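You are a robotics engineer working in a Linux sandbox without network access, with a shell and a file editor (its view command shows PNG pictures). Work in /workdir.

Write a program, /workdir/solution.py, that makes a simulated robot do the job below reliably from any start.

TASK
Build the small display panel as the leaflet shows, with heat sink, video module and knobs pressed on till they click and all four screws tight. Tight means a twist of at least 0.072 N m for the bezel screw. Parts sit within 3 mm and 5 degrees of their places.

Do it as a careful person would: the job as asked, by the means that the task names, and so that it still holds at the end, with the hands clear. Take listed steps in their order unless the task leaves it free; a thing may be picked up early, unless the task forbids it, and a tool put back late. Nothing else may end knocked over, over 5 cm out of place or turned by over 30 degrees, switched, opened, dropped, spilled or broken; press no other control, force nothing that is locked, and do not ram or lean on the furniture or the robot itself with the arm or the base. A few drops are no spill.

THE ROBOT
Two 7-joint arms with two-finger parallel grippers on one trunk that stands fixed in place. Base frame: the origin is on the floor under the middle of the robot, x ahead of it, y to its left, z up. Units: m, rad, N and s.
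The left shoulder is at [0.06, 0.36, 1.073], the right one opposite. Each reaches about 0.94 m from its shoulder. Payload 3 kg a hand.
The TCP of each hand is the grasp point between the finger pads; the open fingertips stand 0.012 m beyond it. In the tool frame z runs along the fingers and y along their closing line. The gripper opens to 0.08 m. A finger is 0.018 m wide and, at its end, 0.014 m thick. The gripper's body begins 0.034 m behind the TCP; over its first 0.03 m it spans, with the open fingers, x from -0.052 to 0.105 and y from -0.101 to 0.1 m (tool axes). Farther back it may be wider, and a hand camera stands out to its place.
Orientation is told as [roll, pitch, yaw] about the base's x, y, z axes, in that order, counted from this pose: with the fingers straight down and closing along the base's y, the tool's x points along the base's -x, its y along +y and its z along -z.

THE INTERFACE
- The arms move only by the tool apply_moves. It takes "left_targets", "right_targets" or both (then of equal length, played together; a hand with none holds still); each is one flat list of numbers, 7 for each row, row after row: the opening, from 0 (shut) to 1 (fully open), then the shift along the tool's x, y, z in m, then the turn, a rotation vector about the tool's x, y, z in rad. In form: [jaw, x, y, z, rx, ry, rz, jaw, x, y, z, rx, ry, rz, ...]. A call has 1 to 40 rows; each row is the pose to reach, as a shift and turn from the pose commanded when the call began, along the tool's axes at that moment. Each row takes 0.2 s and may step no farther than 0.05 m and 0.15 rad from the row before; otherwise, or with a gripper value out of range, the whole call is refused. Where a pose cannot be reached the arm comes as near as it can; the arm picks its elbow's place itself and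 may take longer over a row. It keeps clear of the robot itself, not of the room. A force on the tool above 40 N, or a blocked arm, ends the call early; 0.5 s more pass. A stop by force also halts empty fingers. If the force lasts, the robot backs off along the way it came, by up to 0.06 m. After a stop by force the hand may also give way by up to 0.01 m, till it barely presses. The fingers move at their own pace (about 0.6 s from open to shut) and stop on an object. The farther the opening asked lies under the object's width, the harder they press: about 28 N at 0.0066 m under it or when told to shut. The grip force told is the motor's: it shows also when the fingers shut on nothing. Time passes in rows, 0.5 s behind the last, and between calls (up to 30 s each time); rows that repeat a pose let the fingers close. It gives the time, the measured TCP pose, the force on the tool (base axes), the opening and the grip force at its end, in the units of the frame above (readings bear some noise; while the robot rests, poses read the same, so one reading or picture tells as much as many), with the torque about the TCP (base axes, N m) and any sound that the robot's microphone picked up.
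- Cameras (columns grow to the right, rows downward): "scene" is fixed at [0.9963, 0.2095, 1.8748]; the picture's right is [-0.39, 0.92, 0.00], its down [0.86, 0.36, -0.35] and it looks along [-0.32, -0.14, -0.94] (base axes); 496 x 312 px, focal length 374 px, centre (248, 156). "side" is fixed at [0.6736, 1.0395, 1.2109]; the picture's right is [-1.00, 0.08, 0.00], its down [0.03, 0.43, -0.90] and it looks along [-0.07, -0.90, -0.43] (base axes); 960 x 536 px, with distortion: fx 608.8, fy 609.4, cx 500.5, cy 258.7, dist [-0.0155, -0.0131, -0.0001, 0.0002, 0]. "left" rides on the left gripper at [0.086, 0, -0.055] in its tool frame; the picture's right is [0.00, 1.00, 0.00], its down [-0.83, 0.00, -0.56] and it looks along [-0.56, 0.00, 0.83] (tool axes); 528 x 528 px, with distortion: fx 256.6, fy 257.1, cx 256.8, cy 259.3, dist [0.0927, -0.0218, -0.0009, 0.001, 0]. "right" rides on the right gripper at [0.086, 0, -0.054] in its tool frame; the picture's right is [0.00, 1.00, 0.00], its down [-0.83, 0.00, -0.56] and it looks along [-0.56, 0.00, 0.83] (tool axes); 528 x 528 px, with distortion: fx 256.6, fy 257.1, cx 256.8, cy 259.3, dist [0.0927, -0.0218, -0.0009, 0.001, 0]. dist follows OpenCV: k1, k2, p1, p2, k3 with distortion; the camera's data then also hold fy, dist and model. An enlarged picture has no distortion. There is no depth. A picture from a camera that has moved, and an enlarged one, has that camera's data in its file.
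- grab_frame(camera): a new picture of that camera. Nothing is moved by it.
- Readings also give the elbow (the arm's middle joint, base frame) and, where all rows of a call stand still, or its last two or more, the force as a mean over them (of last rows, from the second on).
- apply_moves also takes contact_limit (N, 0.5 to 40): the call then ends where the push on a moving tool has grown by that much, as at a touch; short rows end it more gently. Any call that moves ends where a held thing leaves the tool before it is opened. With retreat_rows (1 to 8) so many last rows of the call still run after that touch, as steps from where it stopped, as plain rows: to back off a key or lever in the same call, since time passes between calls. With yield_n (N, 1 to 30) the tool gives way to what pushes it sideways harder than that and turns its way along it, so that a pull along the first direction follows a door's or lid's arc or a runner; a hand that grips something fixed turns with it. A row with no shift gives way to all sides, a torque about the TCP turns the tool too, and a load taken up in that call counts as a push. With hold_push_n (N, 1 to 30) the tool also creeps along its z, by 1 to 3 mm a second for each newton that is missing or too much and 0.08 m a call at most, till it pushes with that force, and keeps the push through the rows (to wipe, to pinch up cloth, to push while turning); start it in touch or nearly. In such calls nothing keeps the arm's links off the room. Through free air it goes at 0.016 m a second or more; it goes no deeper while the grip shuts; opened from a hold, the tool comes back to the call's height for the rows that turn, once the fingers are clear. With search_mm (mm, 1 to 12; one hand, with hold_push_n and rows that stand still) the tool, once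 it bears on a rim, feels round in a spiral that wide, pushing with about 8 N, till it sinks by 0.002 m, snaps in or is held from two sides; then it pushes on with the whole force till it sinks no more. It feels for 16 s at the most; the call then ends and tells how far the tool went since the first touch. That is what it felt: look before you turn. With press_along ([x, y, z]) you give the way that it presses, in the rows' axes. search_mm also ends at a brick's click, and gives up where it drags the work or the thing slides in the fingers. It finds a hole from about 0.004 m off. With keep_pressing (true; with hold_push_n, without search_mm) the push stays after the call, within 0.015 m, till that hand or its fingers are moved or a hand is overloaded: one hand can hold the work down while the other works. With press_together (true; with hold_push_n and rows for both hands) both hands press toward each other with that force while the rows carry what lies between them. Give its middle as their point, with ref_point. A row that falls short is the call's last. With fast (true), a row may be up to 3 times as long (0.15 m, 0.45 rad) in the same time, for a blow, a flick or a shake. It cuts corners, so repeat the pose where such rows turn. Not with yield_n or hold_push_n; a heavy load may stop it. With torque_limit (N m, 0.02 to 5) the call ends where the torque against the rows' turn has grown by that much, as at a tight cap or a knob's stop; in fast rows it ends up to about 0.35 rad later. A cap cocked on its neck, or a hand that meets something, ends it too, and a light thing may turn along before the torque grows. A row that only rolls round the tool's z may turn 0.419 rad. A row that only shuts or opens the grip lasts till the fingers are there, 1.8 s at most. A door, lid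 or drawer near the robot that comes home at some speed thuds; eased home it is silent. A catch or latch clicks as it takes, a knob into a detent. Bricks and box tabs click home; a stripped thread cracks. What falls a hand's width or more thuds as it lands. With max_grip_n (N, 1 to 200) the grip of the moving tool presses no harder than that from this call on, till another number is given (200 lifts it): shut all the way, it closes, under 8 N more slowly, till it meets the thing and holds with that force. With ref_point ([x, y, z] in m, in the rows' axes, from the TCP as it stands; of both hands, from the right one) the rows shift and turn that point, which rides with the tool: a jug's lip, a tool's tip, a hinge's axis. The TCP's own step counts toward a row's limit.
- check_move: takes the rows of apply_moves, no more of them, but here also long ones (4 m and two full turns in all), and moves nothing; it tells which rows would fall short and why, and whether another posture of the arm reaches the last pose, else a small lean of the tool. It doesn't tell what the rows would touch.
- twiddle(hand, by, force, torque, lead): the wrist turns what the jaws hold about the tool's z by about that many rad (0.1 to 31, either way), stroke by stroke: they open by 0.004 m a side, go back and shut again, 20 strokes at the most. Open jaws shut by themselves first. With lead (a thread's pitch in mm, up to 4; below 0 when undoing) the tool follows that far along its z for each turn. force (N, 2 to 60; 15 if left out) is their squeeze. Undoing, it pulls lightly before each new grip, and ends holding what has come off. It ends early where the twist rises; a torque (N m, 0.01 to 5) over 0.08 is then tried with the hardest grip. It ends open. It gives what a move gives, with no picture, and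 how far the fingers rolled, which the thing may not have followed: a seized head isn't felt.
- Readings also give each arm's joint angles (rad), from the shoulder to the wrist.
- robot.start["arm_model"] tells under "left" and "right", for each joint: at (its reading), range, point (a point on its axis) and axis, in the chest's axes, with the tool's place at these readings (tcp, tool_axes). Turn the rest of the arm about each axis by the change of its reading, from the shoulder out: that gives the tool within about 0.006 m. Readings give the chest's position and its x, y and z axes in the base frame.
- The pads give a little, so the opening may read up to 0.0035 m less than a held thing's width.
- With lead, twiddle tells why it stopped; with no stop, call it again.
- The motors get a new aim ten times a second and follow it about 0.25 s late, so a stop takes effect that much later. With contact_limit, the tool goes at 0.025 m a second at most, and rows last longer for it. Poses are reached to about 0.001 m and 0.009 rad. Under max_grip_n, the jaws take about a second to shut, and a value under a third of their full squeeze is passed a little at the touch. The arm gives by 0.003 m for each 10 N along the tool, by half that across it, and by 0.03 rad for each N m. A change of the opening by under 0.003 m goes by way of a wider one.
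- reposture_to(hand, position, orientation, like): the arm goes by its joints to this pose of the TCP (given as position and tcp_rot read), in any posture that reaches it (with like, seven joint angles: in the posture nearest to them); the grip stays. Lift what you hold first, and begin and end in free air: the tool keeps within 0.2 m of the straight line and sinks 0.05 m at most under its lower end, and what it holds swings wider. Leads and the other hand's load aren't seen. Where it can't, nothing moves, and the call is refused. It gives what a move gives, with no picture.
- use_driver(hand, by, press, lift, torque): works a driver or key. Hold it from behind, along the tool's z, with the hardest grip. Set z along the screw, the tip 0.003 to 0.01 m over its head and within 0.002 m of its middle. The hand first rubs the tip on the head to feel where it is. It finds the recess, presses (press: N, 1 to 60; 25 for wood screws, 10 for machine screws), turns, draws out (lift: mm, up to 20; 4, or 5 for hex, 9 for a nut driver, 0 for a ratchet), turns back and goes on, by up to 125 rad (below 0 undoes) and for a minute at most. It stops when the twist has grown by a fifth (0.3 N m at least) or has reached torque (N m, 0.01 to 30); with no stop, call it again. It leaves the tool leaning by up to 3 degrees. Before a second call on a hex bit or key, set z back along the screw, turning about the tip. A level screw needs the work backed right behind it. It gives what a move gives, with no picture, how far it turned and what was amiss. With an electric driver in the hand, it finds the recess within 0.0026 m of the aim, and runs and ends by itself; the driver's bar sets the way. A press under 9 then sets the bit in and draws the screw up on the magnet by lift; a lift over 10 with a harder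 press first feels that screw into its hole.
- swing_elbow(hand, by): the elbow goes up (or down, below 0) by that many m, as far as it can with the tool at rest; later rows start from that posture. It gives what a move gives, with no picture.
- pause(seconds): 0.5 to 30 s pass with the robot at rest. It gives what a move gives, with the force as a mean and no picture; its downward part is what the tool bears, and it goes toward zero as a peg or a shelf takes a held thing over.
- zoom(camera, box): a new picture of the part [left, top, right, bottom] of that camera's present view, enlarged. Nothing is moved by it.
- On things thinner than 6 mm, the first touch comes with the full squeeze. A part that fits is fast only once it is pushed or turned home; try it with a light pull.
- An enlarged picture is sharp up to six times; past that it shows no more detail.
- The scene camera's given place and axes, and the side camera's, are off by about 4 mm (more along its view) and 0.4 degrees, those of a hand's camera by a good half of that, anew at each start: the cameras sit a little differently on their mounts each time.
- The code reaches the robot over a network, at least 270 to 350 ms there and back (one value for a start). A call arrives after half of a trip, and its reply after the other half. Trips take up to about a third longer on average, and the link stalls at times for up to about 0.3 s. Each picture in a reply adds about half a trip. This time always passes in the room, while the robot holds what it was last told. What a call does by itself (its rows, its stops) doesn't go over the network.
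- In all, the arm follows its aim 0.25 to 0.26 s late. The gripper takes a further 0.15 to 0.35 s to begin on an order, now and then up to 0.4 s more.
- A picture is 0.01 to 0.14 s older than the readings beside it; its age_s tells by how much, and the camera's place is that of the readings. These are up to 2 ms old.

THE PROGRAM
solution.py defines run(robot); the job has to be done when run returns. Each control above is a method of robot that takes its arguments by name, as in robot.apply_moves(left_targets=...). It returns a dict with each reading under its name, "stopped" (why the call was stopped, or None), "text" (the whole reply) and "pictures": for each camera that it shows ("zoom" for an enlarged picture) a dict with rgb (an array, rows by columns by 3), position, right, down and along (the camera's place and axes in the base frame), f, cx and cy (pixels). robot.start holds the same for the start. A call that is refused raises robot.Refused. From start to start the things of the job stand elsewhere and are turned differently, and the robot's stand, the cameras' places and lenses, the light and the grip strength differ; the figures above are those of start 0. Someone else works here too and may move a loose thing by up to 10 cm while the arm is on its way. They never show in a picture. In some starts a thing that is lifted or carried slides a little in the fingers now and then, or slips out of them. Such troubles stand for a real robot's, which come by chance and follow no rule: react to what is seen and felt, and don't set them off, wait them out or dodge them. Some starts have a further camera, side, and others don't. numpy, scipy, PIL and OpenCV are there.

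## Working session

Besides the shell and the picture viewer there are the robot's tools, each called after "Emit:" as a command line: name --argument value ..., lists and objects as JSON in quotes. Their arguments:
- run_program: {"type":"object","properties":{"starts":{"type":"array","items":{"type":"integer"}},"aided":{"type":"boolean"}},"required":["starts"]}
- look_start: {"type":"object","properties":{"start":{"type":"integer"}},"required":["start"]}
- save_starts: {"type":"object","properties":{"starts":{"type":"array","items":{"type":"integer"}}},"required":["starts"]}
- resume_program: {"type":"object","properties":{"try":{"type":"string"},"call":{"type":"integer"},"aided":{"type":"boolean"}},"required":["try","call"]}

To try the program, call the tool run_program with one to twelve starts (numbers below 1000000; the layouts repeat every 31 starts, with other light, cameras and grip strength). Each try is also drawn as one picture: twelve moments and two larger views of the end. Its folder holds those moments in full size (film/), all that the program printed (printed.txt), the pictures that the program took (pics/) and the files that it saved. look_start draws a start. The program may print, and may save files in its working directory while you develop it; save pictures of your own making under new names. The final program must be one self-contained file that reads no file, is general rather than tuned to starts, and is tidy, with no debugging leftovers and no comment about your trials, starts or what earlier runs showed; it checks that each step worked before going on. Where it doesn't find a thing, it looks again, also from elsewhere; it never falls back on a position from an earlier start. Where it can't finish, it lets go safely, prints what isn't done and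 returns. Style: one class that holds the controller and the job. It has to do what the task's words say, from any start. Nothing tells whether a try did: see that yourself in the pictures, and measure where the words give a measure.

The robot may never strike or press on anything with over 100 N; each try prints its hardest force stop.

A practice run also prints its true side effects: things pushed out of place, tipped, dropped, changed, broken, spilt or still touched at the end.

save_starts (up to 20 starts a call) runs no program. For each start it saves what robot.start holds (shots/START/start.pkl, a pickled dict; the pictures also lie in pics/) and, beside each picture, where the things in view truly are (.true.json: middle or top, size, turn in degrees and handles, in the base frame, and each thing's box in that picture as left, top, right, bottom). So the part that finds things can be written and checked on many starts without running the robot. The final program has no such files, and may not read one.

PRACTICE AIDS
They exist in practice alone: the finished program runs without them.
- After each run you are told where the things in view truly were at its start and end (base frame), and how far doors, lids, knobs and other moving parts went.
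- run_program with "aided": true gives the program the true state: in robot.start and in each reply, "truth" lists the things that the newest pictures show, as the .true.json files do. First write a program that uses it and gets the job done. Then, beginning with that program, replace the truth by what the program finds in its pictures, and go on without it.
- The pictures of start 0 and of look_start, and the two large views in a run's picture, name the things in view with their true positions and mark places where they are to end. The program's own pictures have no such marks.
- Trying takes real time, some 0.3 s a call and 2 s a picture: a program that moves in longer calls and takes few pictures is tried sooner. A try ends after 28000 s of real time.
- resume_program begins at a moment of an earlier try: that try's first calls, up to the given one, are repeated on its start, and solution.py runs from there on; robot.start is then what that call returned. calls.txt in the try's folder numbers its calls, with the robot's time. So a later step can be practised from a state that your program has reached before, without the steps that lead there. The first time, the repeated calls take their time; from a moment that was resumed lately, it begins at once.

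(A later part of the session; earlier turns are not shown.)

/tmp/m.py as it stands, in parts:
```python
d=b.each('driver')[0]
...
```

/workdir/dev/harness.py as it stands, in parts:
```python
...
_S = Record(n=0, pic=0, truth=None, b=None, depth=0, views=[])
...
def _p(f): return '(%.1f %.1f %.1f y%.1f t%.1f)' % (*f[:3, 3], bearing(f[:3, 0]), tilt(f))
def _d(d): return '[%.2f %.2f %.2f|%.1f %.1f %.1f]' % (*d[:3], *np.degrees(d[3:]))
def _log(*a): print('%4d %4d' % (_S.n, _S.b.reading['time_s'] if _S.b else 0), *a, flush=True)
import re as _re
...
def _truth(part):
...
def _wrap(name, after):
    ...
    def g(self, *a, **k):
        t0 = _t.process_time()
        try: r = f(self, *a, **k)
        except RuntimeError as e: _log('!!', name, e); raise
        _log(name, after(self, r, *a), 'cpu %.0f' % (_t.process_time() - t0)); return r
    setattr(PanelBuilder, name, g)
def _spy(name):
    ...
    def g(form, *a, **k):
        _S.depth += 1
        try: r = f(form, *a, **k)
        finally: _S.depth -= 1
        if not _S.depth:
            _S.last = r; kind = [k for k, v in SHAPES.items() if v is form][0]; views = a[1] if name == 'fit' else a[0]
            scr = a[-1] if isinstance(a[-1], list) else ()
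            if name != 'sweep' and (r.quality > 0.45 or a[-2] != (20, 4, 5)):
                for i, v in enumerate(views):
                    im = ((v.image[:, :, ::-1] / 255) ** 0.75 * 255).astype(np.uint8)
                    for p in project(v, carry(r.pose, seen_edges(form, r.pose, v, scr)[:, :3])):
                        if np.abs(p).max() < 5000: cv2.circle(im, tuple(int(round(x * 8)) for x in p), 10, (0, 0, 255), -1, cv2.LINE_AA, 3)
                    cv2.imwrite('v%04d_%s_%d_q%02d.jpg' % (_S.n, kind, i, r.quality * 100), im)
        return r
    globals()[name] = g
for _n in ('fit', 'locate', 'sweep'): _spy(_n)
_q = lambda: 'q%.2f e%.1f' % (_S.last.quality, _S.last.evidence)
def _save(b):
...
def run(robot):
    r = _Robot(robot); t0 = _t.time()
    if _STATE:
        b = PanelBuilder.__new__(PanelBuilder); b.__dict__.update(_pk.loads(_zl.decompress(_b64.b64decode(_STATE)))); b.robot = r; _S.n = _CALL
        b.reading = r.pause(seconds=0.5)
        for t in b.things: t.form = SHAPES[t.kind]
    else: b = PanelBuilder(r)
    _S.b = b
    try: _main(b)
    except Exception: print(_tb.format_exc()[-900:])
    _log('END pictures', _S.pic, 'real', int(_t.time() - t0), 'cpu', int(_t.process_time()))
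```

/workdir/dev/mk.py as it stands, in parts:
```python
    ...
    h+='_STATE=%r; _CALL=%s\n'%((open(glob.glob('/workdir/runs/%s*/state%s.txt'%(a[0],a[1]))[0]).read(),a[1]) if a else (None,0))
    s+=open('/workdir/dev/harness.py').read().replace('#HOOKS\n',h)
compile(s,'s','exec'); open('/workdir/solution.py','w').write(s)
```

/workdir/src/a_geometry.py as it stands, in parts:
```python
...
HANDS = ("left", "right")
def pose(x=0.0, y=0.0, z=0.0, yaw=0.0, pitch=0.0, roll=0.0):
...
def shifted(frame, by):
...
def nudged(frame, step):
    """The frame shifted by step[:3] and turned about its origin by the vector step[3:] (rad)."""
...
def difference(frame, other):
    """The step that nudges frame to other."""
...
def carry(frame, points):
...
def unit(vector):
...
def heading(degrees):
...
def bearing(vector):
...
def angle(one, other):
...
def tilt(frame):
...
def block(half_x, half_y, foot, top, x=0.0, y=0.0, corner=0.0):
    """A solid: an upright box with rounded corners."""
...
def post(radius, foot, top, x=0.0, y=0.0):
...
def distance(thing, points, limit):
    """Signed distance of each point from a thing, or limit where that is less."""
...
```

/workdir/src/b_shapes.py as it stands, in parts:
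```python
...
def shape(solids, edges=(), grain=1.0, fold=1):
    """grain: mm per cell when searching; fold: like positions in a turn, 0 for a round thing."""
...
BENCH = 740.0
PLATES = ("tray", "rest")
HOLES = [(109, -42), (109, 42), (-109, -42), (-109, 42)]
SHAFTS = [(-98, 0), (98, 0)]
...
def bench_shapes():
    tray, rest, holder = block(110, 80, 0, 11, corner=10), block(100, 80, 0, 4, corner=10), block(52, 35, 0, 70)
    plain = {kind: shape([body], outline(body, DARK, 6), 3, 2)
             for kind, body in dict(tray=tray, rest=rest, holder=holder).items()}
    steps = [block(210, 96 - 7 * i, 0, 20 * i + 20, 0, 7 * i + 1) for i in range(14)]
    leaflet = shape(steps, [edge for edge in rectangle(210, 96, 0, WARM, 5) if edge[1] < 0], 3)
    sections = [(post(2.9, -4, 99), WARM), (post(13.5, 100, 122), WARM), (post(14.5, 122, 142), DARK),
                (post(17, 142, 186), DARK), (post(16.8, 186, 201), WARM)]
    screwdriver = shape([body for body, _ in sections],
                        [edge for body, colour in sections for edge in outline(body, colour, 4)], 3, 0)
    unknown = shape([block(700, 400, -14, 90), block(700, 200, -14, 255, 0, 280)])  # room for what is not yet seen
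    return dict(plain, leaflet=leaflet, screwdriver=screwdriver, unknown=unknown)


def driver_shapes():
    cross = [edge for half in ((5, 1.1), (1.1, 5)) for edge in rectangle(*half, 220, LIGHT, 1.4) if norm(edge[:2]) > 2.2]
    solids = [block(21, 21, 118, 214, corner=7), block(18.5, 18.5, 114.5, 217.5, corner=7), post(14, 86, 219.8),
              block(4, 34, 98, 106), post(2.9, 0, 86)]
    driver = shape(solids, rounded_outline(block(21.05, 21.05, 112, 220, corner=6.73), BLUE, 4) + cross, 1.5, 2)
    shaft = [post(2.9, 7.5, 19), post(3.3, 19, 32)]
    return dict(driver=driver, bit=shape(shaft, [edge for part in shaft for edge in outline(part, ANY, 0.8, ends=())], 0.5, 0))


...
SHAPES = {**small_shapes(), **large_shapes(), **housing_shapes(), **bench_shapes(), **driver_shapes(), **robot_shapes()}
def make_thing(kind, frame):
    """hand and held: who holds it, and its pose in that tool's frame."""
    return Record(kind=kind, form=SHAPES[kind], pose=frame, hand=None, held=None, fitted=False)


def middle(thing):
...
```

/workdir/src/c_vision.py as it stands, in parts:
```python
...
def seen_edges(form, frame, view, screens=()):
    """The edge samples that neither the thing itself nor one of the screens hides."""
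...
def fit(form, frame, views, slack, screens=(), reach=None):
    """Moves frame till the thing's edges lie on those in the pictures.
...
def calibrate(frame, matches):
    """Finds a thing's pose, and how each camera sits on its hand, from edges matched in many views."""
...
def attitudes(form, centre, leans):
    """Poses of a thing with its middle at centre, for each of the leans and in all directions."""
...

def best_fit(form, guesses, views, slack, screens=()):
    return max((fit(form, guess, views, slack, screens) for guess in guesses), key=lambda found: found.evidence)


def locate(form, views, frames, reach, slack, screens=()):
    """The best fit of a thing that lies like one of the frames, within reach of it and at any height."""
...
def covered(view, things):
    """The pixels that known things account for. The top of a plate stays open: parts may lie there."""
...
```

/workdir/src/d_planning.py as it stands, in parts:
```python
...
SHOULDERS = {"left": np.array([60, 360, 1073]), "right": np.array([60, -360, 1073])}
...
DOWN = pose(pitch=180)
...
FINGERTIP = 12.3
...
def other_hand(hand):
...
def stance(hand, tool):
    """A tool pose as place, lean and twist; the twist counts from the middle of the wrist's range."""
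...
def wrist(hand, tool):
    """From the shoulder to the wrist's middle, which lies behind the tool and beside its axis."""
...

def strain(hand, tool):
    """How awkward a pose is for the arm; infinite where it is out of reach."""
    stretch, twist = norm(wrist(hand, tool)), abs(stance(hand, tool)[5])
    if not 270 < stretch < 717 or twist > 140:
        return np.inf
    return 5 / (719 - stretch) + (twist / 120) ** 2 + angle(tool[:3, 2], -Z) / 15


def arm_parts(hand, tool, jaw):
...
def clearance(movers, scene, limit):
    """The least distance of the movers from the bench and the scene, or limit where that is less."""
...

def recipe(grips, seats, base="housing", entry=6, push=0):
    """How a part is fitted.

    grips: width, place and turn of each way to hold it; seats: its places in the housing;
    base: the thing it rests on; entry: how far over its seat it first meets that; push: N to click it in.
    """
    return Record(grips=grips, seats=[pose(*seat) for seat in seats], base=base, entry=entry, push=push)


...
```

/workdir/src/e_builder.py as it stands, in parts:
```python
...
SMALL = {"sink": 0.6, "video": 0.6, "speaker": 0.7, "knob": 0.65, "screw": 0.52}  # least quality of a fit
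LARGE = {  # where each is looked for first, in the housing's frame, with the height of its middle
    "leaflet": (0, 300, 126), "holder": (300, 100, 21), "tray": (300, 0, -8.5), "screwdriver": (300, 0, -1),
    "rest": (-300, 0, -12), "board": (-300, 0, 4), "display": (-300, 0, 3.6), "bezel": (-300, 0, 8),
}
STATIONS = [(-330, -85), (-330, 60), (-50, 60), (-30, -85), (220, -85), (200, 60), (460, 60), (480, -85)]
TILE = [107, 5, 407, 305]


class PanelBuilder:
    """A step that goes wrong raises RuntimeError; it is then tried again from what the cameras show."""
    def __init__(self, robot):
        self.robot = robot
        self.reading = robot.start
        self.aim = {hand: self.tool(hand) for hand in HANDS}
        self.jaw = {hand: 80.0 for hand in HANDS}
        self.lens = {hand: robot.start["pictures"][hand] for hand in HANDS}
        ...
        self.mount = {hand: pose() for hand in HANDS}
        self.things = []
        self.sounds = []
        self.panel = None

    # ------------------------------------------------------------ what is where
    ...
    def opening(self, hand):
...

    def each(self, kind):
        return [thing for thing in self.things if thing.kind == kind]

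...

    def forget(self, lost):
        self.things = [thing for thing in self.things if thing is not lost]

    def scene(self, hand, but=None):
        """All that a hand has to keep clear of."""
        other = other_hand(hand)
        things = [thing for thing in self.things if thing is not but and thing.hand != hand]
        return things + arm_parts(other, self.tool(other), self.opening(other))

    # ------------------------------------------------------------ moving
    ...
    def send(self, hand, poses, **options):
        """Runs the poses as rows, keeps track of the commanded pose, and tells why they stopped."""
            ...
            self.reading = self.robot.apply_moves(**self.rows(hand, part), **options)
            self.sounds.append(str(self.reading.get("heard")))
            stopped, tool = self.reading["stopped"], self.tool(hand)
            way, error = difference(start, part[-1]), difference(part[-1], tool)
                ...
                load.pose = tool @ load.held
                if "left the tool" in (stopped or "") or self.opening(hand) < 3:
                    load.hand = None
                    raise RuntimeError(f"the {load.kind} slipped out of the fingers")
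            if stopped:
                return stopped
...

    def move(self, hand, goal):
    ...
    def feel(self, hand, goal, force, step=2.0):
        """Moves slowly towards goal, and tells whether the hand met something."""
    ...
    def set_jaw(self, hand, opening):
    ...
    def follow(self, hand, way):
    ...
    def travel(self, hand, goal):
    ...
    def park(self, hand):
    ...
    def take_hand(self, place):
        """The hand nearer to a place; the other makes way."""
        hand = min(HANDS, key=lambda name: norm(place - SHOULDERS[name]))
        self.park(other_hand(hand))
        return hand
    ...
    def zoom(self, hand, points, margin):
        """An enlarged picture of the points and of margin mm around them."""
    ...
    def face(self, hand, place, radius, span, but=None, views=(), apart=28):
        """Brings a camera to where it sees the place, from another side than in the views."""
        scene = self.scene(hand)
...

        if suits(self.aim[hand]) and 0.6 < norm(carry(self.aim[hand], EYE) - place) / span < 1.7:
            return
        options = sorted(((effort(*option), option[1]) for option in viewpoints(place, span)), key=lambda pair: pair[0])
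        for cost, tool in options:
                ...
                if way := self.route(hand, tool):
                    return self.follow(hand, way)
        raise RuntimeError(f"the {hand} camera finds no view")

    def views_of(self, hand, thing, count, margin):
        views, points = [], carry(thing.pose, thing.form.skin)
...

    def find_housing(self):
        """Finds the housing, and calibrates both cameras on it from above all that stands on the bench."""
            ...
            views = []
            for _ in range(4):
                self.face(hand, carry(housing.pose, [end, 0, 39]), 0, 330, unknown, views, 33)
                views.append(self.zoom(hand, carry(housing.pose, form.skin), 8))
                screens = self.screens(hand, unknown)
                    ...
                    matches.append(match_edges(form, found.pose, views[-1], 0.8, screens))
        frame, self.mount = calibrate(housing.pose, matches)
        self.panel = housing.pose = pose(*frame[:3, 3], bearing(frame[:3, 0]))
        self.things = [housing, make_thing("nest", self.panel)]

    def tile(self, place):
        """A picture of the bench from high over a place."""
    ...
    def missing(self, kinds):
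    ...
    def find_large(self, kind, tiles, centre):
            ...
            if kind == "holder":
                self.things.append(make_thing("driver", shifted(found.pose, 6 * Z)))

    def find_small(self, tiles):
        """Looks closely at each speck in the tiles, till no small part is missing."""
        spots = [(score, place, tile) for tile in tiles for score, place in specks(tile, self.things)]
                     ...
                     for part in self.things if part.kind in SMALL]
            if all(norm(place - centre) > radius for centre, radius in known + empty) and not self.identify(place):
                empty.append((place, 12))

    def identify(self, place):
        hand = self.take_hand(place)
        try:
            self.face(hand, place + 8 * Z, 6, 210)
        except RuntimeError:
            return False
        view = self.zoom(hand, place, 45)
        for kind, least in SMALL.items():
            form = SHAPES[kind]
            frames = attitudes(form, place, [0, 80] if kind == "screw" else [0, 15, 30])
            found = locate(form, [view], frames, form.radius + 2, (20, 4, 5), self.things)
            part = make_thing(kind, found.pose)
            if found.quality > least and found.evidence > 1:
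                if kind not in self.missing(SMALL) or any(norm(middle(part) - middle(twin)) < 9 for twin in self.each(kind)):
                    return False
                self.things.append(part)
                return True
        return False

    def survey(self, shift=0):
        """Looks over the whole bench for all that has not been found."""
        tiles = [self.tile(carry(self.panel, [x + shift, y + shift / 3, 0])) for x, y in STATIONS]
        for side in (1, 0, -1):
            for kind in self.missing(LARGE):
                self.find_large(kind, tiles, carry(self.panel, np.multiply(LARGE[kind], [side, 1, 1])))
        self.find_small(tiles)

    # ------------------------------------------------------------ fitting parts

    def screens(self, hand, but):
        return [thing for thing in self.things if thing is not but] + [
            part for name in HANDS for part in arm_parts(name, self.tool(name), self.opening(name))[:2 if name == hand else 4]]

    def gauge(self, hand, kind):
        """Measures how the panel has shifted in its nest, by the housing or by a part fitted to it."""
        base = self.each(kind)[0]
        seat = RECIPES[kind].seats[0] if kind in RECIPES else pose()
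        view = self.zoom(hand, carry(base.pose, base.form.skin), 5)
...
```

```bash
cd /workdir; cp -r src /tmp/src_old; python3 - <<'E'
p='src/b_shapes.py'; s=open(p).read()
s=s.replace('''    return dict(plain, leaflet=leaflet, screwdriver=screwdriver, unknown=unknown)''','''    stand = shape([block(100, 55, -19, -4)])
    return dict(plain, leaflet=leaflet, screwdriver=screwdriver, unknown=unknown, stand=stand)''')
s=s.replace('''    """hand and held: who holds it, and its pose in that tool's frame."""
    return Record(kind=kind, form=SHAPES[kind], pose=frame, hand=None, held=None, fitted=False)''','''    """hand and held: who holds it, and its pose in that tool's frame; fast: clicked in or tightened."""
    return Record(kind=kind, form=SHAPES[kind], pose=frame, hand=None, held=None, fitted=False, fast=False)''')
s=s.replace("block(4, 34, 98, 106), post(2.9, 0, 86)]","post(34, 98, 106), post(2.9, 0, 86)]").replace("+ cross, 1.5, 2)","+ cross, 1.5, 4)")
open(p,'w').write(s)

p='src/d_planning.py'; s=open(p).read()
s=s.replace('''def strain(hand, tool):
    """How awkward a pose is for the arm; infinite where it is out of reach."""
    stretch, twist = norm(wrist(hand, tool)), abs(stance(hand, tool)[5])
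''','''def strain(hand, tool, leeway=0.0):
    """How awkward a pose is for the arm; infinite where it is out of reach."""
    stretch, twist = norm(wrist(hand, tool)) - leeway, abs(stance(hand, tool)[5]) - leeway
''')
s=s[:s.index("def recipe(")]+'''def pinches(width, place, turns, cost=0, tips=False):
    """Grips on a place. A pitched pad holds it near its lower corner; with tips, also near the upper one."""
    grips = []
    for turn, pitch in product(turns, range(-50, 51, 10)):
        corner = np.clip(-pitch / 15, -1, 1)
        for extra, side, bite in [(0, corner, 4)] + [(2, -corner, 2.6)] * tips:
            frame = pose(*place, turn, pitch) @ DOWN @ pose(side * (bite - 9), 0, bite - FINGERTIP)
            grips.append(Record(cost=cost + extra + abs(pitch) / 15, width=width, gape=width + 7, frame=frame))
    return grips


def recipe(grips, seats=(), base=None, entry=6, push=0):
    """How a thing is handled.

    seats: its places in the housing; base: the part that it is aimed by;
    entry: how far over its place it may first touch; push: N to click it in.
    """
    return Record(grips=sorted(grips, key=lambda grip: grip.cost), seats=[pose(*seat) for seat in seats],
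                  base=base, entry=entry, push=push)


RECIPES = {  # in the leaflet's order
    "board": recipe(pinches(54, (0, 0, 1), (0, 180)) + pinches(33, (23, 0, 6.5), (0, 180), 4), [(-22, 0, 9)], entry=27),
    "sink": recipe(pinches(30, (0, 0, 10.5), [0]), [(-40, 0, 13.2)], "board", 4, 12),
    "video": recipe(pinches(40, (0, 0, 9.5), [0]) + pinches(26, (0, 0, 9.5), [90]), [(1, 0, 11.5)], "board", 5, 9),
    "speaker": recipe(pinches(34, (0, 0, 11.5), [0]), [(51, 0, 4)], "board"),
    "display": recipe(pinches(56, (0, 0, 6), [0]), [(0, 0, 29.3)], entry=7),
    "bezel": recipe(pinches(33, (0, -41.7, 4.3), (0, 180)), [(0, 0, 40)], entry=21),
    "screw": recipe(pinches(9, (0, 0, 13.2), [0], tips=True), [(*at, 39.2) for at in HOLES], "bezel", 7),
    "driver": recipe([Record(cost=0, width=42, gape=62, frame=pose(0, -pitch / 9, 200 + pitch / 9, 90, -pitch) @ DOWN)
                      for pitch in range(20, 71, 5)], entry=64),
    "knob": recipe(pinches(30, (0, 0, 11), [0]), [(*at, 47) for at in SHAFTS], "bezel", 13, 10),
}


def alike(thing, frame, cost=0):
    """Places (cost, pose) in which a thing lies as it does in frame."""
    twists = (0, -10, 10, -20, 20) if thing.kind == "driver" else [0]  # it swivels in its holder
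    turns = np.arange(0, 360, 360 / (thing.form.fold or 24))
    return [(cost + abs(twist) / 4, frame @ pose(yaw=turn + twist)) for turn, twist in product(turns, twists)]


def bit_places(screw):
    """Places for the driver on a screw. Leaning it towards the robot gains reach."""
    recess = carry(screw.pose, screw.form.high * Z)
    ways = [bearing(recess - SHOULDERS[hand]) + turn for hand, turn in product(HANDS, (0, -20, 20))]
    return [(1.5 * lean, pose(*recess, way, -lean) @ pose(yaw=-90)) for way, lean in product(ways, range(13))]


def best_place(hand, places, grip, jaw, scene, bound=np.inf, leeway=0.0):
    """Of the places for a thing, the one where the grip has most ease and room, with its cost."""
    best = None
    rated = [(cost + strain(hand, frame @ grip, leeway), frame) for cost, frame in places if cost < bound]
    for cost, frame in sorted(rated, key=lambda pair: pair[0]):
        if cost >= bound - 0.2:
            break
        room = clearance(arm_parts(hand, frame @ grip, jaw), scene, 3)
        if room + leeway > 0.2 and cost + (3 - room) ** 2 / 2 < bound:
            bound, best = cost + (3 - room) ** 2 / 2, frame
    return (np.inf, None) if best is None else (bound, best)
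'''
open(p,'w').write(s)

p='src/e_builder.py'; s=open(p).read()
s=s.replace('''        self.sounds = []
        self.panel = None
''','''        self.lost = {}
        self.phantoms = []
        self.surveys = 0
        self.panel = None
        self.driver_home = None
''')
s=s.replace('''    def forget(self, lost):
        self.things = [thing for thing in self.things if thing is not lost]
''','''    def lose(self, part, how):
        self.things = [thing for thing in self.things if thing is not part]
        self.lost[part.kind] = middle(part)
        raise RuntimeError(f"the {part.kind} {how}")
''')
s=s.replace('''    def scene(self, hand, but=None):
        """All that a hand has to keep clear of."""
        other = other_hand(hand)
        things = [thing for thing in self.things if thing is not but and thing.hand != hand]
        return things + arm_parts(other, self.tool(other), self.opening(other))
''','''    def others(self, but):
        return [thing for thing in self.things if thing is not but]

    def arm(self, hand):
        return arm_parts(hand, self.tool(hand), self.opening(hand))

    def scene(self, hand):
        """All that a hand has to keep clear of."""
        return [thing for thing in self.things if thing.hand != hand] + self.arm(other_hand(hand))

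    def screens(self, hand, but):
        """All that may hide a thing from a hand's camera."""
        return self.others(but) + self.arm(hand)[:2] + self.arm(other_hand(hand))
''')
s=s.replace('''            self.sounds.append(str(self.reading.get("heard")))
''','')
s=s.replace('''                if "left the tool" in (stopped or "") or self.opening(hand) < 3:
                    load.hand = None
                    raise RuntimeError(f"the {load.kind} slipped out of the fingers")
''','''                load.fast |= self.clicked()
                if "left the tool" in (stopped or "") or self.opening(hand) < 3:
                    self.lose(load, "slipped out of the fingers")
''')
s=s.replace('''    def each(self, kind):''','''    def clicked(self):
        return "snap" in str(self.reading.get("heard"))

    def each(self, kind):''')
s=s.replace('''        hand = min(HANDS, key=lambda name: norm(place - SHOULDERS[name]))
''','''        hand = min(HANDS, key=lambda name: norm(place - SHOULDERS[name]) + norm(place - self.aim[name][:3, 3]) / 4)
''')
a=s.index("    def views_of("); b=s.index("    def find_housing(")
s=s[:a]+'''    def close_up(self, hand, points, margin, but=None):
        """An enlarged picture, with the small parts that are known painted out."""
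        view = self.zoom(hand, points, margin)
        mask = covered(view, [thing for thing in self.others(but) if thing.kind in SMALL and not self.buried(thing)])
        view.image = cv2.inpaint(view.image.astype(np.uint8), mask.astype(np.uint8), 2, cv2.INPAINT_TELEA).astype(np.float32)
        return view

    def buried(self, part):
        return part.fitted and part.kind not in ("screw", "knob")

    def views_of(self, hand, thing, margin):
        """Pictures of a thing from two sides, or from one where there is no other."""
        views, points = [], carry(thing.pose, thing.form.skin)
        top = np.r_[middle(thing)[:2], points[:, 2].max()]
        radius, span = min(0.7 * thing.form.radius, 15), min(140 + thing.form.radius, 230)
        while len(views) < 2 and any(self.face(hand, top, size, span, thing, views) for size in (radius, 0)):
            views.append(self.close_up(hand, points, margin, thing))
        if not views:
            raise RuntimeError(f"the {hand} camera finds no view of the {thing.kind}")
        return views

    def look(self, hand, part):
        """Measures a part's pose. A part that is not there is given up as lost."""
        views = self.views_of(hand, part, 16)
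        leans = [0] if part.kind not in SMALL else [0, 25, 80] if part.kind == "screw" else [0, 15, 30]
        frames = [part.pose] + attitudes(part.form, middle(part), leans)
        found = locate(part.form, views, frames, 14, (20, 20, 5), self.screens(hand, part))
        if found.quality < 0.5:
            self.lose(part, "is not where it was")
        part.pose = found.pose

'''+s[b:]
s=s.replace('''        """Brings a camera to where it sees the place, from another side than in the views."""''','''        """Brings a camera to where it sees the place, from another side than in the views, if it can."""''')
s=s.replace('''/ span < 1.7:
            return
''','''/ span < 1.7:
            return True
''').replace('''                    return self.follow(hand, way)
        raise RuntimeError(f"the {hand} camera finds no view")
''','''                    self.follow(hand, way)
                    return True
        return False
''')
s=s.replace('''            for _ in range(4):
                self.face(hand, carry(housing.pose, [end, 0, 39]), 0, 330, unknown, views, 33)
''','''            while len(views) < 4 and self.face(hand, carry(housing.pose, [end, 0, 39]), 0, 330, unknown, views, 33):
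''')
s=s.replace('''        frame, self.mount = calibrate(housing.pose, matches)
''','''            if sum(match.view.hand == hand for match in matches) < 2:
                raise RuntimeError(f"the {hand} camera shows the housing too badly")
        frame, self.mount = calibrate(housing.pose, matches)
''').replace('''make_thing("nest", self.panel)]
''','''make_thing("nest", self.panel)]
        return True
''')
s=s.replace('''                self.things.append(make_thing("driver", shifted(found.pose, 6 * Z)))
''','''                self.things.append(make_thing("driver", shifted(found.pose, 6 * Z)))
            if kind == "bezel" and not self.each("stand"):
                self.things.append(make_thing("stand", found.pose))
''')
a=s.index("            if all(norm(place - centre) > radius for centre, radius in known + empty)")
s=s[:a]+'''            if all(norm(place - centre) > radius for centre, radius in known + empty) and not self.identify(place):
                empty.append((place, 12))

    def identify(self, place):
        hand = self.take_hand(place)
        if not self.face(hand, place + 8 * Z, 6, 210):
            return False
        view = self.close_up(hand, place, 45)
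        for kind in self.missing(SMALL):
            form = SHAPES[kind]
            frames = attitudes(form, place, [0, 80] if kind == "screw" else [0, 15, 30])
            found = locate(form, [view], frames, form.radius + 2, (20, 4, 5), self.things)
            part = make_thing(kind, found.pose)
            new = all(norm(middle(part) - middle(twin)) > 9 for twin in self.things if twin.kind in SMALL)
            if new and found.quality > SMALL[kind] and found.evidence > 1:
                self.things.append(part)
                return True
        return False

    def survey(self):
        """Looks over the whole bench, each time from other places, for all that has not been found."""
        shift = min(self.surveys, 1) * heading(137 * self.surveys) * [110, 45, 0]
        self.surveys += 1
        tiles = [self.tile(carry(self.panel, [x, y, 0] + shift)) for x, y in STATIONS]
        for side in (1, 0, -1):
            for kind in self.missing(LARGE):
                self.find_large(kind, tiles, carry(self.panel, np.multiply(LARGE[kind], [side, 1, 1])))
        if self.missing(("leaflet", "holder")):
            raise RuntimeError("the tall things on the bench are not all to be seen")
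        self.find_small(tiles)
        return True

    def hunt(self, kind, last):
        """Looks for a thing that has fallen or was moved, in widening rings about its last place."""
        form = SHAPES[kind]
        for offset in sorted(product(range(-140, 141, 70), repeat=2), key=norm)[:21]:
            place = np.r_[last[:2] + offset, BENCH + 10]
            near_panel = distance(self.each("housing")[0], place[None], 50)[0] < 50
            hand = self.take_hand(place)
            if not self.face(hand, place + 60 * near_panel * Z + 8 * Z, 0, 190 + form.radius):
                continue
            centres = [place + rise * Z for rise in (0, 18, 36, 54)[:4 if near_panel else 1]]
            view, screens = self.close_up(hand, centres, 45 + form.radius), self.screens(hand, None)
            leans = [0, 80] if kind == "screw" else [0, 15, 30]
            found = max((locate(form, [view], attitudes(form, centre, leans), 42, (20, 6, 5), screens) for centre in centres),
                        key=lambda each: each.evidence)
            if found.quality > SMALL.get(kind, 0.6) and found.evidence > 1.5:
                self.things.append(make_thing(kind, found.pose))
                return

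    def fetch(self, kind, place):
        """The loose thing of a kind that is nearest to a place, newly measured."""
        if kind in self.lost:
            self.hunt(kind, self.lost.pop(kind))
        if all(thing.fitted for thing in self.each(kind)):
            self.survey()
        loose = [thing for thing in self.each(kind) if not thing.fitted]
        if not loose:
            raise RuntimeError(f"no loose {kind} is to be seen")
        part = min(loose, key=lambda thing: norm(middle(thing) - place))
        hand = self.take_hand(middle(part))
        self.look(hand, part)
        if distance(self.each("housing")[0], middle(part)[None], 45)[0] < 45:
            self.gauge(hand, "bezel" if kind in ("bezel", "screw", "knob") else "housing")
        return part

    def gauge(self, hand, kind):
        """Measures how the panel has shifted in its nest, by the housing or by a part fitted to it."""
        base = self.each(kind)[0]
        seat = RECIPES[kind].seats[0] if kind in RECIPES else pose()
        view = self.zoom(hand, carry(self.panel @ seat, base.form.skin), 5)
        guesses = [self.panel @ seat @ pose(x, y) for x, y in ((0, 0), *product((-1.5, 1.5), repeat=2))]
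        found = best_fit(base.form, guesses, [view], (2, 0.3, 0.05), self.screens(hand, base), 2)
        if found.quality < 0.6 or found.evidence < 2.5:
            return
        frame = found.pose @ inv(seat)
        panel = pose(*frame[:2, 3], self.panel[2, 3], bearing(frame[:3, 0]))
        for thing in self.things:
            if thing.fitted or thing.kind == "housing":
                thing.pose = panel @ inv(self.panel) @ thing.pose
        self.panel = panel

    # ------------------------------------------------------------ handling

    def plan(self, part, *errands):
        """The best hand and grip to bring a part to one place of each errand, or None."""
        scene, best, bound = self.others(part), None, np.inf
        for grip, hand in product(RECIPES[part.kind].grips, HANDS):
            base = grip.cost + norm(middle(part) - SHOULDERS[hand]) / 200
            cost, start = best_place(hand, alike(part, part.pose, base), grip.frame, grip.gape, scene, bound)
            for places in errands:
                if cost < bound:
                    cost += best_place(hand, places, grip.frame, grip.width + 3, scene, bound - cost)[0]
            if cost < bound:
                bound, best = cost, Record(hand=hand, grip=grip, start=start)
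        return best

    def spare_places(self, part):
        """The freest place on the bench, where a part can be set down upright for a new grip."""
        scene, turns = self.others(part), range(0, 360, 15 if part.kind in SMALL else 180)
        spots = [self.panel @ pose(x, y, BENCH - self.panel[2, 3]) for x in range(-300, 301, 30) for y in (-150, -125)]
        rooms = [min(distance(thing, carry(spot, part.form.skin), 45).min() for thing in scene) for spot in spots]
        spot = max(zip(rooms, spots), key=lambda pair: pair[0] - norm(pair[1][:3, 3] - middle(part)) / 50)[1]
        return [(0, spot @ pose(yaw=turn)) for turn in turns]

    def pick(self, part, plan):
        if plan is None:
            raise RuntimeError(f"no hand can grip the {part.kind}")
        hand, grip = plan.hand, plan.grip
        closing = (plan.start @ grip.frame)[:3, 1]
        up = unit(Z - closing[2] * closing)
        self.park(other_hand(hand))
        self.jaw[hand] = grip.gape
        self.travel(hand, shifted(plan.start @ grip.frame, 45 * up))
        screens = self.screens(hand, part)
        view = self.zoom(hand, carry(part.pose, part.form.edges[:, :3]), 6)
        found = fit(part.form, part.pose, [view], (2, 0.1, 0.3), screens)
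        if found.quality < 0.4 and len(seen_edges(part.form, part.pose, view, screens)) > 40:
            raise RuntimeError(f"the {part.kind} has moved")
        start = shifted(plan.start, (carry(found.pose, part.form.middle) - middle(part)) * [1, 1, 0])
        if self.feel(hand, start @ grip.frame, 4, 4) and difference(start @ grip.frame, self.tool(hand))[2] > 2:
            raise RuntimeError(f"the fingers met something at the {part.kind}")
        self.close_on(part, hand, grip, start)
        self.move(hand, shifted(self.aim[hand], (RECIPES[part.kind].entry + 20) * Z))

    def close_on(self, part, hand, grip, start):
        self.set_jaw(hand, 0)
        if not -4.5 < self.opening(hand) - grip.width < 2.5:
            raise RuntimeError(f"the fingers missed the {part.kind}")
        held = inv(grip.frame)  # the pads centre the part and turn it flat against them
        part.held = nudged(held, difference(held, inv(self.tool(hand)) @ start) * [1, 0, 1, 0, 1, 0])
        part.hand, part.fast = hand, False

    def has_slid(self, part):
        """Looks whether a part has slid in the fingers, and takes that into account."""
        tool, screens = self.tool(part.hand), self.screens(part.hand, part)
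        views = [self.zoom(part.hand, carry(part.pose, part.form.edges[:, :3]), 10)]
        found = fit(part.form, part.pose, views, (2, 2, 5), screens)
        if found.quality < 0.75:
            slides = product((0, -3, 3), (0, -3, 3), (0, -7, 7))
            guesses = [tool @ pose(x, 0, z, pitch=pitch) @ part.held for x, z, pitch in slides]
            found = best_fit(part.form, guesses, views, (2, 2, 5), screens, max(1.5, 2 * part.form.grain))
        shift = norm(difference(part.pose, found.pose)[:3] * [1, 1, 0.6])
        if found.quality < 0.55 or shift < 1.4 and angle(part.pose[:3, 2], found.pose[:3, 2]) < 2 + 30 / part.form.radius:
            return False
        part.pose, part.held = found.pose, inv(tool) @ found.pose
        return True

    def hover(self, part, places, height):
        """Carries a part over the best of the places, which it returns."""
        for _ in range(3):
            jaw, scene = self.opening(part.hand) + 4, self.others(part)
            place = best_place(part.hand, places, inv(part.held), jaw, scene, leeway=1.5)[1]
            if place is None:
                raise RuntimeError(f"the {part.kind} is held badly")
            self.travel(part.hand, shifted(place @ inv(part.held), height * Z))
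            if not self.has_slid(part):
                break
        return place

    def press(self, hand, force, axis=Z, rows=None, **options):
        along = [float(value) for value in -axis @ self.aim[hand][:3, :3]]
        return self.send(hand, rows or [self.aim[hand]] * 8, hold_push_n=force, press_along=along, **options)

    def put(self, part, places, steps=recipe([], entry=0)):
        """Lowers the held part onto its place, feels for the way in where it sticks, and lets go."""
        hand = part.hand
        seat = inv(self.panel) @ self.hover(part, places, steps.entry + 14)
        if steps.base:
            self.gauge(hand, steps.base)
        goal = self.panel @ seat @ inv(part.held)
        self.move(hand, shifted(goal, (steps.entry + 2) * Z))
        self.feel(hand, shifted(goal, -2 * Z), 3, 1.2)
        if steps.push:
            self.press(hand, steps.push)
        if steps.entry and not part.fast and difference(goal, self.tool(hand))[2] > 2:
            self.press(hand, max(steps.push, 8), search_mm=3)
        self.release(hand)

    def release(self, hand):
        if load := self.load(hand):
            load.hand = None
        self.set_jaw(hand, self.jaw[hand] or self.opening(hand) + 5)
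        self.move(hand, shifted(self.aim[hand], 35 * Z))

    # ------------------------------------------------------------ fitting parts

    def seated(self, part, seat):
        places = [frame for _, frame in alike(part, self.panel @ seat)]
        error = min((difference(frame, part.pose) for frame in places), key=lambda step: abs(step[5]))
        proud = 3 if RECIPES[part.kind].push or part.kind == "screw" else 1.8
        return (norm(error[:2]) < 3 and error[2] < proud and tilt(part.pose) < 1 + 60 / part.form.radius
                and (abs(np.degrees(error[5])) < 4 or not part.form.fold))

    def press_home(self, part):
        """Presses a seated part with the shut fingertips, harder where it has not clicked yet."""
        plan = self.plan(part)
        if plan is None:
            return
        tool = plan.start @ plan.grip.frame
        self.park(other_hand(plan.hand))
        self.set_jaw(plan.hand, 0)
        self.travel(plan.hand, shifted(tool, 22 * Z))
        self.feel(plan.hand, tool, 3)
        self.press(plan.hand, RECIPES[part.kind].push * (0.7 if part.fast else 2))
        part.fast |= self.clicked()
        self.move(plan.hand, shifted(self.aim[plan.hand], 35 * Z))

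    def install(self, kind, seat):
        """Brings a part to its seat, by way of the bench where it needs a new grip, or finds it seated."""
        steps, place = RECIPES[kind], self.panel @ seat
        part = self.fetch(kind, place[:3, 3])
        if self.seated(part, seat) or part.fast and norm(difference(place, part.pose)[:3]) < 5:
            if steps.push:
                self.press_home(part)
            part.fitted = part.fast or not steps.push
            return part.fitted
        drops = (0, 2, 4) if kind == "screw" else [0]
        places = [each for drop in drops for each in alike(part, shifted(self.panel @ seat, drop * Z), 2 * drop)]
        if plan := self.plan(part, places):
            self.pick(part, plan)
            self.put(part, places, steps)
        else:
            places = self.spare_places(part)
            self.pick(part, self.plan(part, places))
            self.put(part, places)
        return False

    # ------------------------------------------------------------ driving screws

    def take_driver(self):
        if held := [driver for driver in self.each("driver") if driver.hand]:
            return held[0]
        driver = self.fetch("driver", self.panel[:3, 3])
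        plan = self.plan(driver, *(bit_places(screw) for screw in self.each("screw") if not screw.fast))
        if plan and tilt(driver.pose) < 10:
            self.driver_home = pose(*plan.start[:3, 3], bearing(plan.start[:3, 0]))
        self.pick(driver, plan)
        return driver

    def sight(self, driver, screw):
        """Looks at bit and screw with the free hand, and tells where the driver's tip has to go."""
        helper = other_hand(driver.hand)
        views = self.views_of(helper, screw, 32)
        screens = [thing for thing in self.screens(helper, screw) if thing is not driver]
        head = locate(screw.form, views, [screw.pose], 4, (5, 5, 3), screens)
        bit = fit(SHAPES["bit"], driver.pose, views, (1, 0.1, 0.1), screens, 2.2)
        if min(head.quality, bit.quality) < 0.45:
            raise RuntimeError("the bit is not to be seen over the screw")
        screw.pose = head.pose
        return carry(screw.pose, screw.form.high * Z) + difference(bit.pose, driver.pose)[:3]

    def set_bit(self, driver, recess):
        """Lowers the bit till it touches, and again where it has landed off the middle."""
        hand, axis = driver.hand, driver.pose[:3, 2]
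        goal = shifted(self.tool(hand), recess - driver.pose[:3, 3])
        for _ in range(5):
            self.move(hand, shifted(goal, 3 * axis))
            touched = self.feel(hand, shifted(goal, -6 * axis), 2.5, 1)
            miss = np.cross(axis, np.cross(recess - driver.pose[:3, 3], axis))
            if touched and norm(miss) < 0.7:
                return
            goal = shifted(goal, 0.7 * miss)
        raise RuntimeError("the bit does not land in the screw")

    def tighten(self, seat):
        """The driver runs while it is pushed; the wrist's slight turn sets the axis whose twist is watched."""
        screw = min(self.each("screw"), key=lambda thing: norm(difference(self.panel @ seat, thing.pose)[:3]))
        driver = self.take_driver()
        hand, helper = driver.hand, other_hand(driver.hand)
        self.park(helper)
        self.hover(driver, bit_places(screw), 9)
        self.set_bit(driver, self.sight(driver, screw))
        axis = driver.pose[:3, 2]
        rows = [nudged(self.aim[hand], np.r_[0, 0, 0, -0.001 * row * axis]) for row in range(1, 41)]
        twisted = "torque grew" in self.press(hand, 12, axis, rows, torque_limit=TORQUE)
        self.move(hand, shifted(self.aim[hand], 16 * axis))
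        view, home = self.zoom(helper, middle(screw), 18), self.panel[2, 3] + SCREW_HOME
        guesses = [pose(*screw.pose[:2, 3], home + rise) for rise in np.arange(-1, 5, 0.7)]
        found = best_fit(screw.form, guesses, [view], (0.3, 1, 1), self.screens(helper, screw), 1.2)
        screw.pose, screw.fast = found.pose, twisted and found.pose[2, 3] < home + 1.7
        return screw.fast

    def stow_driver(self):
        driver = self.each("driver")[0] if any(self.load(hand) for hand in HANDS) else self.fetch("driver", self.panel[:3, 3])
        if not driver.hand and norm(difference(driver.pose, self.driver_home)[:3]) < 10 and tilt(driver.pose) < 8:
            return True
        driver = self.take_driver()
        self.park(other_hand(driver.hand))
        self.put(driver, [(abs(twist), self.driver_home @ pose(yaw=twist)) for twist in (0, -7, 7)], RECIPES["driver"])
        return False

    # ------------------------------------------------------------ the job

    def recover(self):
        """After a setback, sets a held part down and draws the hands back. The driver stays in its hand."""
        for hand in HANDS:
            load = self.load(hand)
            if self.room(hand, self.aim[hand], self.scene(hand), 10) < 10:
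                self.move(hand, shifted(self.aim[hand], 30 * Z)) if load else self.release(hand)
            if load and load.kind != "driver":
                self.put(load, self.spare_places(load))

    def persist(self, step, *arguments, tries=8):
        """Repeats a step till it finds its work done, and tells whether it did."""
        shaken = False
        for _ in range(tries):
            try:
                if shaken:
                    self.recover()
                shaken = False
                if step(*arguments):
                    return True
            except (RuntimeError, self.robot.Refused) as setback:
                print(f"Setback: {setback}")
                shaken = True
        return False

    def clear_hands(self):
        self.recover()
        for hand in sorted(HANDS, key=lambda name: not self.load(name)):
            if self.load(hand):
                self.stow_driver()
            self.park(hand)
        return True

    def build(self):
        jobs = [("find the housing", self.find_housing), ("find the parts", self.survey)]
        for kind, steps in RECIPES.items():
            jobs += [(f"fit {kind} {i}", self.install, kind, seat) for i, seat in enumerate(steps.seats, 1)]
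            if kind == "screw":
                jobs += [(f"tighten screw {i}", self.tighten, seat) for i, seat in enumerate(steps.seats, 1)]
                jobs += [("put the driver back", self.stow_driver)]
        while jobs and self.persist(*jobs[0][1:]):
            jobs.pop(0)
        undone = [job[0] for job in jobs] + ["clear the hands"] * (not self.persist(self.clear_hands, tries=3))
        print("Not done: " + ", ".join(undone) if undone else "The panel is built.")


def run(robot):
    PanelBuilder(robot).build()
'''
s=s.replace("TILE = [107, 5, 407, 305]\n","TILE = [107, 5, 407, 305]\nTORQUE = 0.15  # N m, twice what counts as tight\nSCREW_HOME = 35.2  # height of a tight screw's tip in the housing\n")
s=s.replace('''        """Brings a camera to where it sees the place, from another side than in the views, if it can."""
''','''        """Brings a camera to where it sees the place, from another side than in the views, if it can."""
''')
open(p,'w').write(s)
p='src/c_vision.py'; s=open(p).read()
s=s.replace('''def best_fit(form, guesses, views, slack, screens=()):
    return max((fit(form, guess, views, slack, screens) for guess in guesses), key=lambda found: found.evidence)''','''def best_fit(form, guesses, views, slack, screens=(), reach=None):
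    return max((fit(form, guess, views, slack, screens, reach) for guess in guesses), key=lambda found: found.evidence)''')
open(p,'w').write(s)
p='src/b_shapes.py'; s=open(p).read()
s=s.replace("HOLES = [(109, -42), (109, 42), (-109, -42), (-109, 42)]","HOLES = [(109, -42), (109, 42), (-109, -42), (-109, 42)]")
open(p,'w').write(s)

p='dev/harness.py'; s=open(p).read()
s=s.replace("def _log(*a): print('%4d %4d' % (_S.n, _S.b.reading['time_s'] if _S.b else 0), *a, flush=True)","_F=open('log.txt','w'); _print=print\ndef _log(*a): _print('%4d %4d' % (_S.n, _S.b.reading['time_s'] if _S.b else 0), *a, flush=True, file=_F)\ndef print(*a): _log('PRINT',*a); _print(_S.n,*a)")
s=s.replace("scr = a[-1] if isinstance(a[-1], list) else ()","scr = next((x for x in a[3:] if isinstance(x, list)), ())")
s=s.replace("('fit', 'locate', 'sweep')","('fit', 'best_fit', 'locate', 'sweep')")
s=s.replace("_log(name, after(self, r, *a), 'cpu %.0f' % (_t.process_time() - t0)); return r","t0 = _t.process_time() - t0; _log(name, after(self, r, *a), 'cpu %.0f' % t0 if t0 > 5 else ''); return r")
s=s.replace("_log('END pictures'","print('END pictures'")
s=s.replace("        for t in b.things: t.form = SHAPES[t.kind]\n","        for t in b.things: t.form = SHAPES[t.kind]; vars(t).setdefault('fast', False)\n        for k, v in dict(lost={}, phantoms=[], surveys=1, driver_home=None).items(): vars(b).setdefault(k, v)\n")
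open(p,'w').write(s)
E
cat > dev/hooks.py <<'E'
_wrap('find_housing', lambda s, r: (_p(s.panel), *[_d(difference(pose(), s.mount[h]) * [1, 1, 1, 17.45, 17.45, 17.45]) for h in HANDS], _save(s)))
_wrap('find_large', lambda s, r, k, *a: (k, _q(), _p(_S.last.pose)))
_wrap('identify', lambda s, r, p: '%s %s %s' % (s.things[-1].kind, _q(), _p(s.things[-1].pose)) if r else 'nothing at %s' % p)
_wrap('survey', lambda s, r, *a: (s.missing([*SMALL, *LARGE]), _save(s)))
_wrap('hunt', lambda s, r, k, p: '%s %s -> %s %s' % (k, p, s.things[-1].kind, _p(s.things[-1].pose)))
_wrap('look', lambda s, r, h, p: '%s %s %s rel %s %s' % (p.kind, h, _q(), _p(inv(s.panel) @ p.pose), _truth(p)))
_wrap('gauge', lambda s, r, h, k: '%s %s %s %s' % (k, h, _q(), _p(s.panel)))
_wrap('plan', lambda s, r, p, *t: r and '%s w%d cost %.1f grip %.0f pick %s' % (r.hand, r.grip.width, r.grip.cost, 180 - tilt(r.grip.frame), stance(r.hand, r.start @ r.grip.frame)[3:]))
_wrap('close_on', lambda s, r, p, h, g, st: 'w %.1f hover %s off %s' % (s.opening(h), _q(), _d(difference(inv(g.frame), inv(s.tool(h)) @ st))))
def _pre(name):
    f = getattr(PanelBuilder, name)
    def g(self, p): _S.before = p.pose; return f(self, p)
    setattr(PanelBuilder, name, g)
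_pre('has_slid')
_wrap('has_slid', lambda s, r, p: '%s %s %s %s %s at %s' % (p.kind, r, _q(), _d(difference(inv(s.tool(p.hand)) @ _S.before, inv(s.tool(p.hand)) @ _S.last.pose)), _truth(p), stance(p.hand, s.tool(p.hand))[3:].round()))
_wrap('press_home', lambda s, r, p: p.fast)
_wrap('install', lambda s, r, k, *a: (k, '=========' if r else '', _save(s)))
_wrap('sight', lambda s, r, d, sc: '%s %s lean %.0f screw %s %s' % (_q(), _d(difference(d.pose, _S.last.pose)), tilt(d.pose), _p(inv(s.panel) @ sc.pose), _truth(sc)))
_wrap('set_bit', lambda s, r, d, rc: rc - d.pose[:3, 3])
_wrap('tighten', lambda s, r, seat: (bool(r), _q(), _p(inv(s.panel) @ _S.last.pose), _truth(make_thing('screw', _S.last.pose)), '=========', _save(s)))
_wrap('stow_driver', lambda s, r: (r, _save(s)))
_wrap('recover', lambda s, r: _save(s))
def _main(b):
    if b.panel is not None:
        old = b.persist
        def persist(step, *a, **k):
            if step == b.find_housing or step == b.survey and b.surveys: return True
            near = lambda kind, seat: [t for t in b.each(kind) if t.fitted and norm(difference(b.panel @ seat, t.pose)[:2]) < 9]
            if step == b.install and near(*a) or step == b.tighten and near('screw', *a)[0].fast: return True
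            return old(step, *a, **k)
        b.persist = persist
    b.build()
E
python3 dev/mk.py 023_start2 366
```

```text
(no output)
```

Emit:
resume_program --try "023_start2" --call 366 --aided true

```text
start 2: the program ran to its end; ended at 696 s after 30 calls; force stops 0; side effects: dp drivers power is still touched; picture: runs/028_start2/film.png
truly, at the start (base frame, m): main board middle [0.56, 0.25, 0.758], turned -96.0 degrees; round speaker middle [0.511, -0.254, 0.747], turned 87.0 degrees; display module middle [0.639, 0.242, 0.758], turned -96.0 degrees; panel bezel middle [0.803, 0.295, 0.762], turned -100.0 degrees; heat sink middle [0.577, -0.22, 0.746], turned -115.0 degrees; video module middle [0.512, -0.546, 0.747], turned -161.0 degrees; bezel screw middle [0.52, -0.069, 0.748], turned 70.0 degrees; bezel screw middle [0.536, -0.148, 0.748], turned 48.0 degrees; bezel screw middle [0.592, -0.093, 0.748], turned 96.0 degrees; bezel screw middle [0.481, -0.385, 0.748], turned 177.0 degrees; control knob middle [0.666, -0.299, 0.76], turned -18.0 degrees; control knob middle [0.716, -0.531, 0.749], turned -173.0 degrees; display rest middle [0.599, 0.246, 0.746], turned -96.0 degrees; bezel rest middle [0.803, 0.295, 0.749], turned -100.0 degrees; small parts board middle [0.605, -0.39, 0.745], turned -90.0 degrees; electric cross screwdriver middle [0.831, -0.341, 0.899], turned -75.0 degrees
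truly, at the end (base frame, m): display module middle [0.695, -0.061, 0.789], turned -90.0 degrees; panel bezel middle [0.694, -0.061, 0.797], turned -90.0 degrees; bezel screw middle [0.654, 0.049, 0.801], turned 64.0 degrees; bezel screw middle [0.736, -0.17, 0.801], turned 66.0 degrees; bezel screw middle [0.652, -0.169, 0.797], turned 69.0 degrees; bezel screw middle [0.738, 0.048, 0.801], turned -148.0 degrees; control knob middle [0.666, -0.299, 0.76], turned -18.0 degrees; control knob middle [0.716, -0.531, 0.749], turned -173.0 degrees; electric cross screwdriver middle [0.654, -0.169, 0.971], turned -53.0 degrees; way bar (green end pushed in: it drives in; red: o middle [0.65, -0.172, 0.92], slid to 0.005 (shut -0.005, open 0.005); electric cross screwdriver shaft middle [0.653, -0.169, 0.867], turned to -1994.3 degrees (shut 0.0, open 360.0); panel housing middle [0.695, -0.06, 0.784], turned -90.0 degrees; cross screwdriver middle [0.736, -0.338, 0.755], turned -89.0 degrees; tool block middle [0.831, -0.341, 0.775], turned -75.0 degrees; display rest middle [0.599, 0.246, 0.746], turned -96.0 degrees; small parts board middle [0.605, -0.39, 0.745], turned -90.0 degrees
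truly, parts that move: way bar (green end pushed in: it drives in; red: o slides from -5 (shut) to 5 (open) mm: 5 at the start, 5 to 5 on the way, 5 at the end; electric cross screwdriver shaft turns from 0 (shut) to 360 (open) degrees: 0 at the start, -1994.3 to 0 on the way, -1994.3 at the end
396  File "solution.py", line 1456, in run
    try: _main(b)
         ~~~~~^^^
  File "solution.py", line 1445, in _main
    b.build()
    ~~~~~~~^^
  File "solution.py", line 1341, in build
    while jobs and self.persist(*jobs[0][1:]):
                   ~~~~~~~~~~~~^^^^^^^^^^^^^^
  File "solution.py", line 1443, in persist
    return old(step, *a, **k)
  File "solution.py", line 1319, in persist
    if step(*arguments):
       ~~~~^^^^^^^^^^^^
  File "solution.py", line 1386, in g
    try: r = f(self, *a, **k)
             ~^^^^^^^^^^^^^^^
  File "solution.py", line 1287, in tighten
    found = best_fit(screw.form, guesses, [view], (0.3, 1, 1), self.screens(helper, screw), 1.2)
  File "solution.py", line 1401, in g
    im = ((v.image[:, :, ::-1] / 255) ** 0.75 * 255).astype(np.uint8)
           ^^^^^^^
AttributeError: 'numpy.ndarray' object has no attribute 'image'. Did you mean: 'imag'?

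396 END pictures 7 real 84 cpu 3
```

```bash
cd /workdir; cut -c1-190 runs/028_start2/log.txt
```

```text
 373  650 look driver right q0.84 e6.3 rel (279.8 138.2 -8.4 y106.1 t0.4) T-err [  0.3   0.2 -43.5] tilt 0 foot 832 
 373  650 plan right w42 cost 0.0 grip 20 pick [  5.4 -19.6 -30.7] 
 377  655    .mv right 4 z 948.5 F [ 0.  -0.2  0.6] w 61.4   
 378  661 close_on w 41.9 hover q0.97 e5.7 off [1.16 -0.69 0.42|0.1 0.3 -0.0] 
 383  669 has_slid driver False q0.80 e4.0 [0.24 -0.58 -0.31|0.0 0.1 -0.2] T-err [  0.1   0.5 -43.2] tilt 0 foot 906 at [ 13. -16. -25.] 
 388  677    .chk left hand would fall short: row 15, 16,  (row 15: the arm would meet the other arm; short by 0.016 m and 0.035 rad; another posture of the arm reaches the last pose)
 391  682 sight q0.87 e5.1 [-0.50 -1.04 -0.00|0.0 -0.0 -2.0] lean 0 screw (110.1 -42.5 38.9 y93.0 t0.7) T-err [ 0.5 -0.7 -0.2] tilt 0 foot 793 
 393  684    .mv right 2.5 z 1009.6 F [ 0.5  0.1 -3.1] w 41.9  r9 touch 
 393  687 set_bit [ 0.5 -0.2  2. ] 
 394  687    .mv right 12 0.15 z 1005.2 F [-0.7  0.5 -0.7] w 41.9  r26 torque 
 396  695 PRINT  File "solution.py", line 1456, in run
    try: _main(b)
         ~~~~~^^^
  File "solution.py", line 1445, in _main
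    b.build()
    ~~~~~~~^^
  File "solution.py", line 1341, in build
    while jobs and self.persist(*jobs[0][1:]):
                   ~~~~~~~~~~~~^^^^^^^^^^^^^^
  File "solution.py", line 1443, in persist
    return old(step, *a, **k)
  File "solution.py", line 1319, in persist
    if step(*arguments):
       ~~~~^^^^^^^^^^^^
  File "solution.py", line 1386, in g
    try: r = f(self, *a, **k)
             ~^^^^^^^^^^^^^^^
  File "solution.py", line 1287, in tighten
    found = best_fit(screw.form, guesses, [view], (0.3, 1, 1), self.screens(helper, screw), 1.2)
  File "solution.py", line 1401, in g
    im = ((v.image[:, :, ::-1] / 255) ** 0.75 * 255).astype(np.uint8)
           ^^^^^^^
AttributeError: 'numpy.ndarray' object has no attribute 'image'. Did you mean: 'imag'?

 396  695 PRINT END pictures 7 real 84 cpu 3
```

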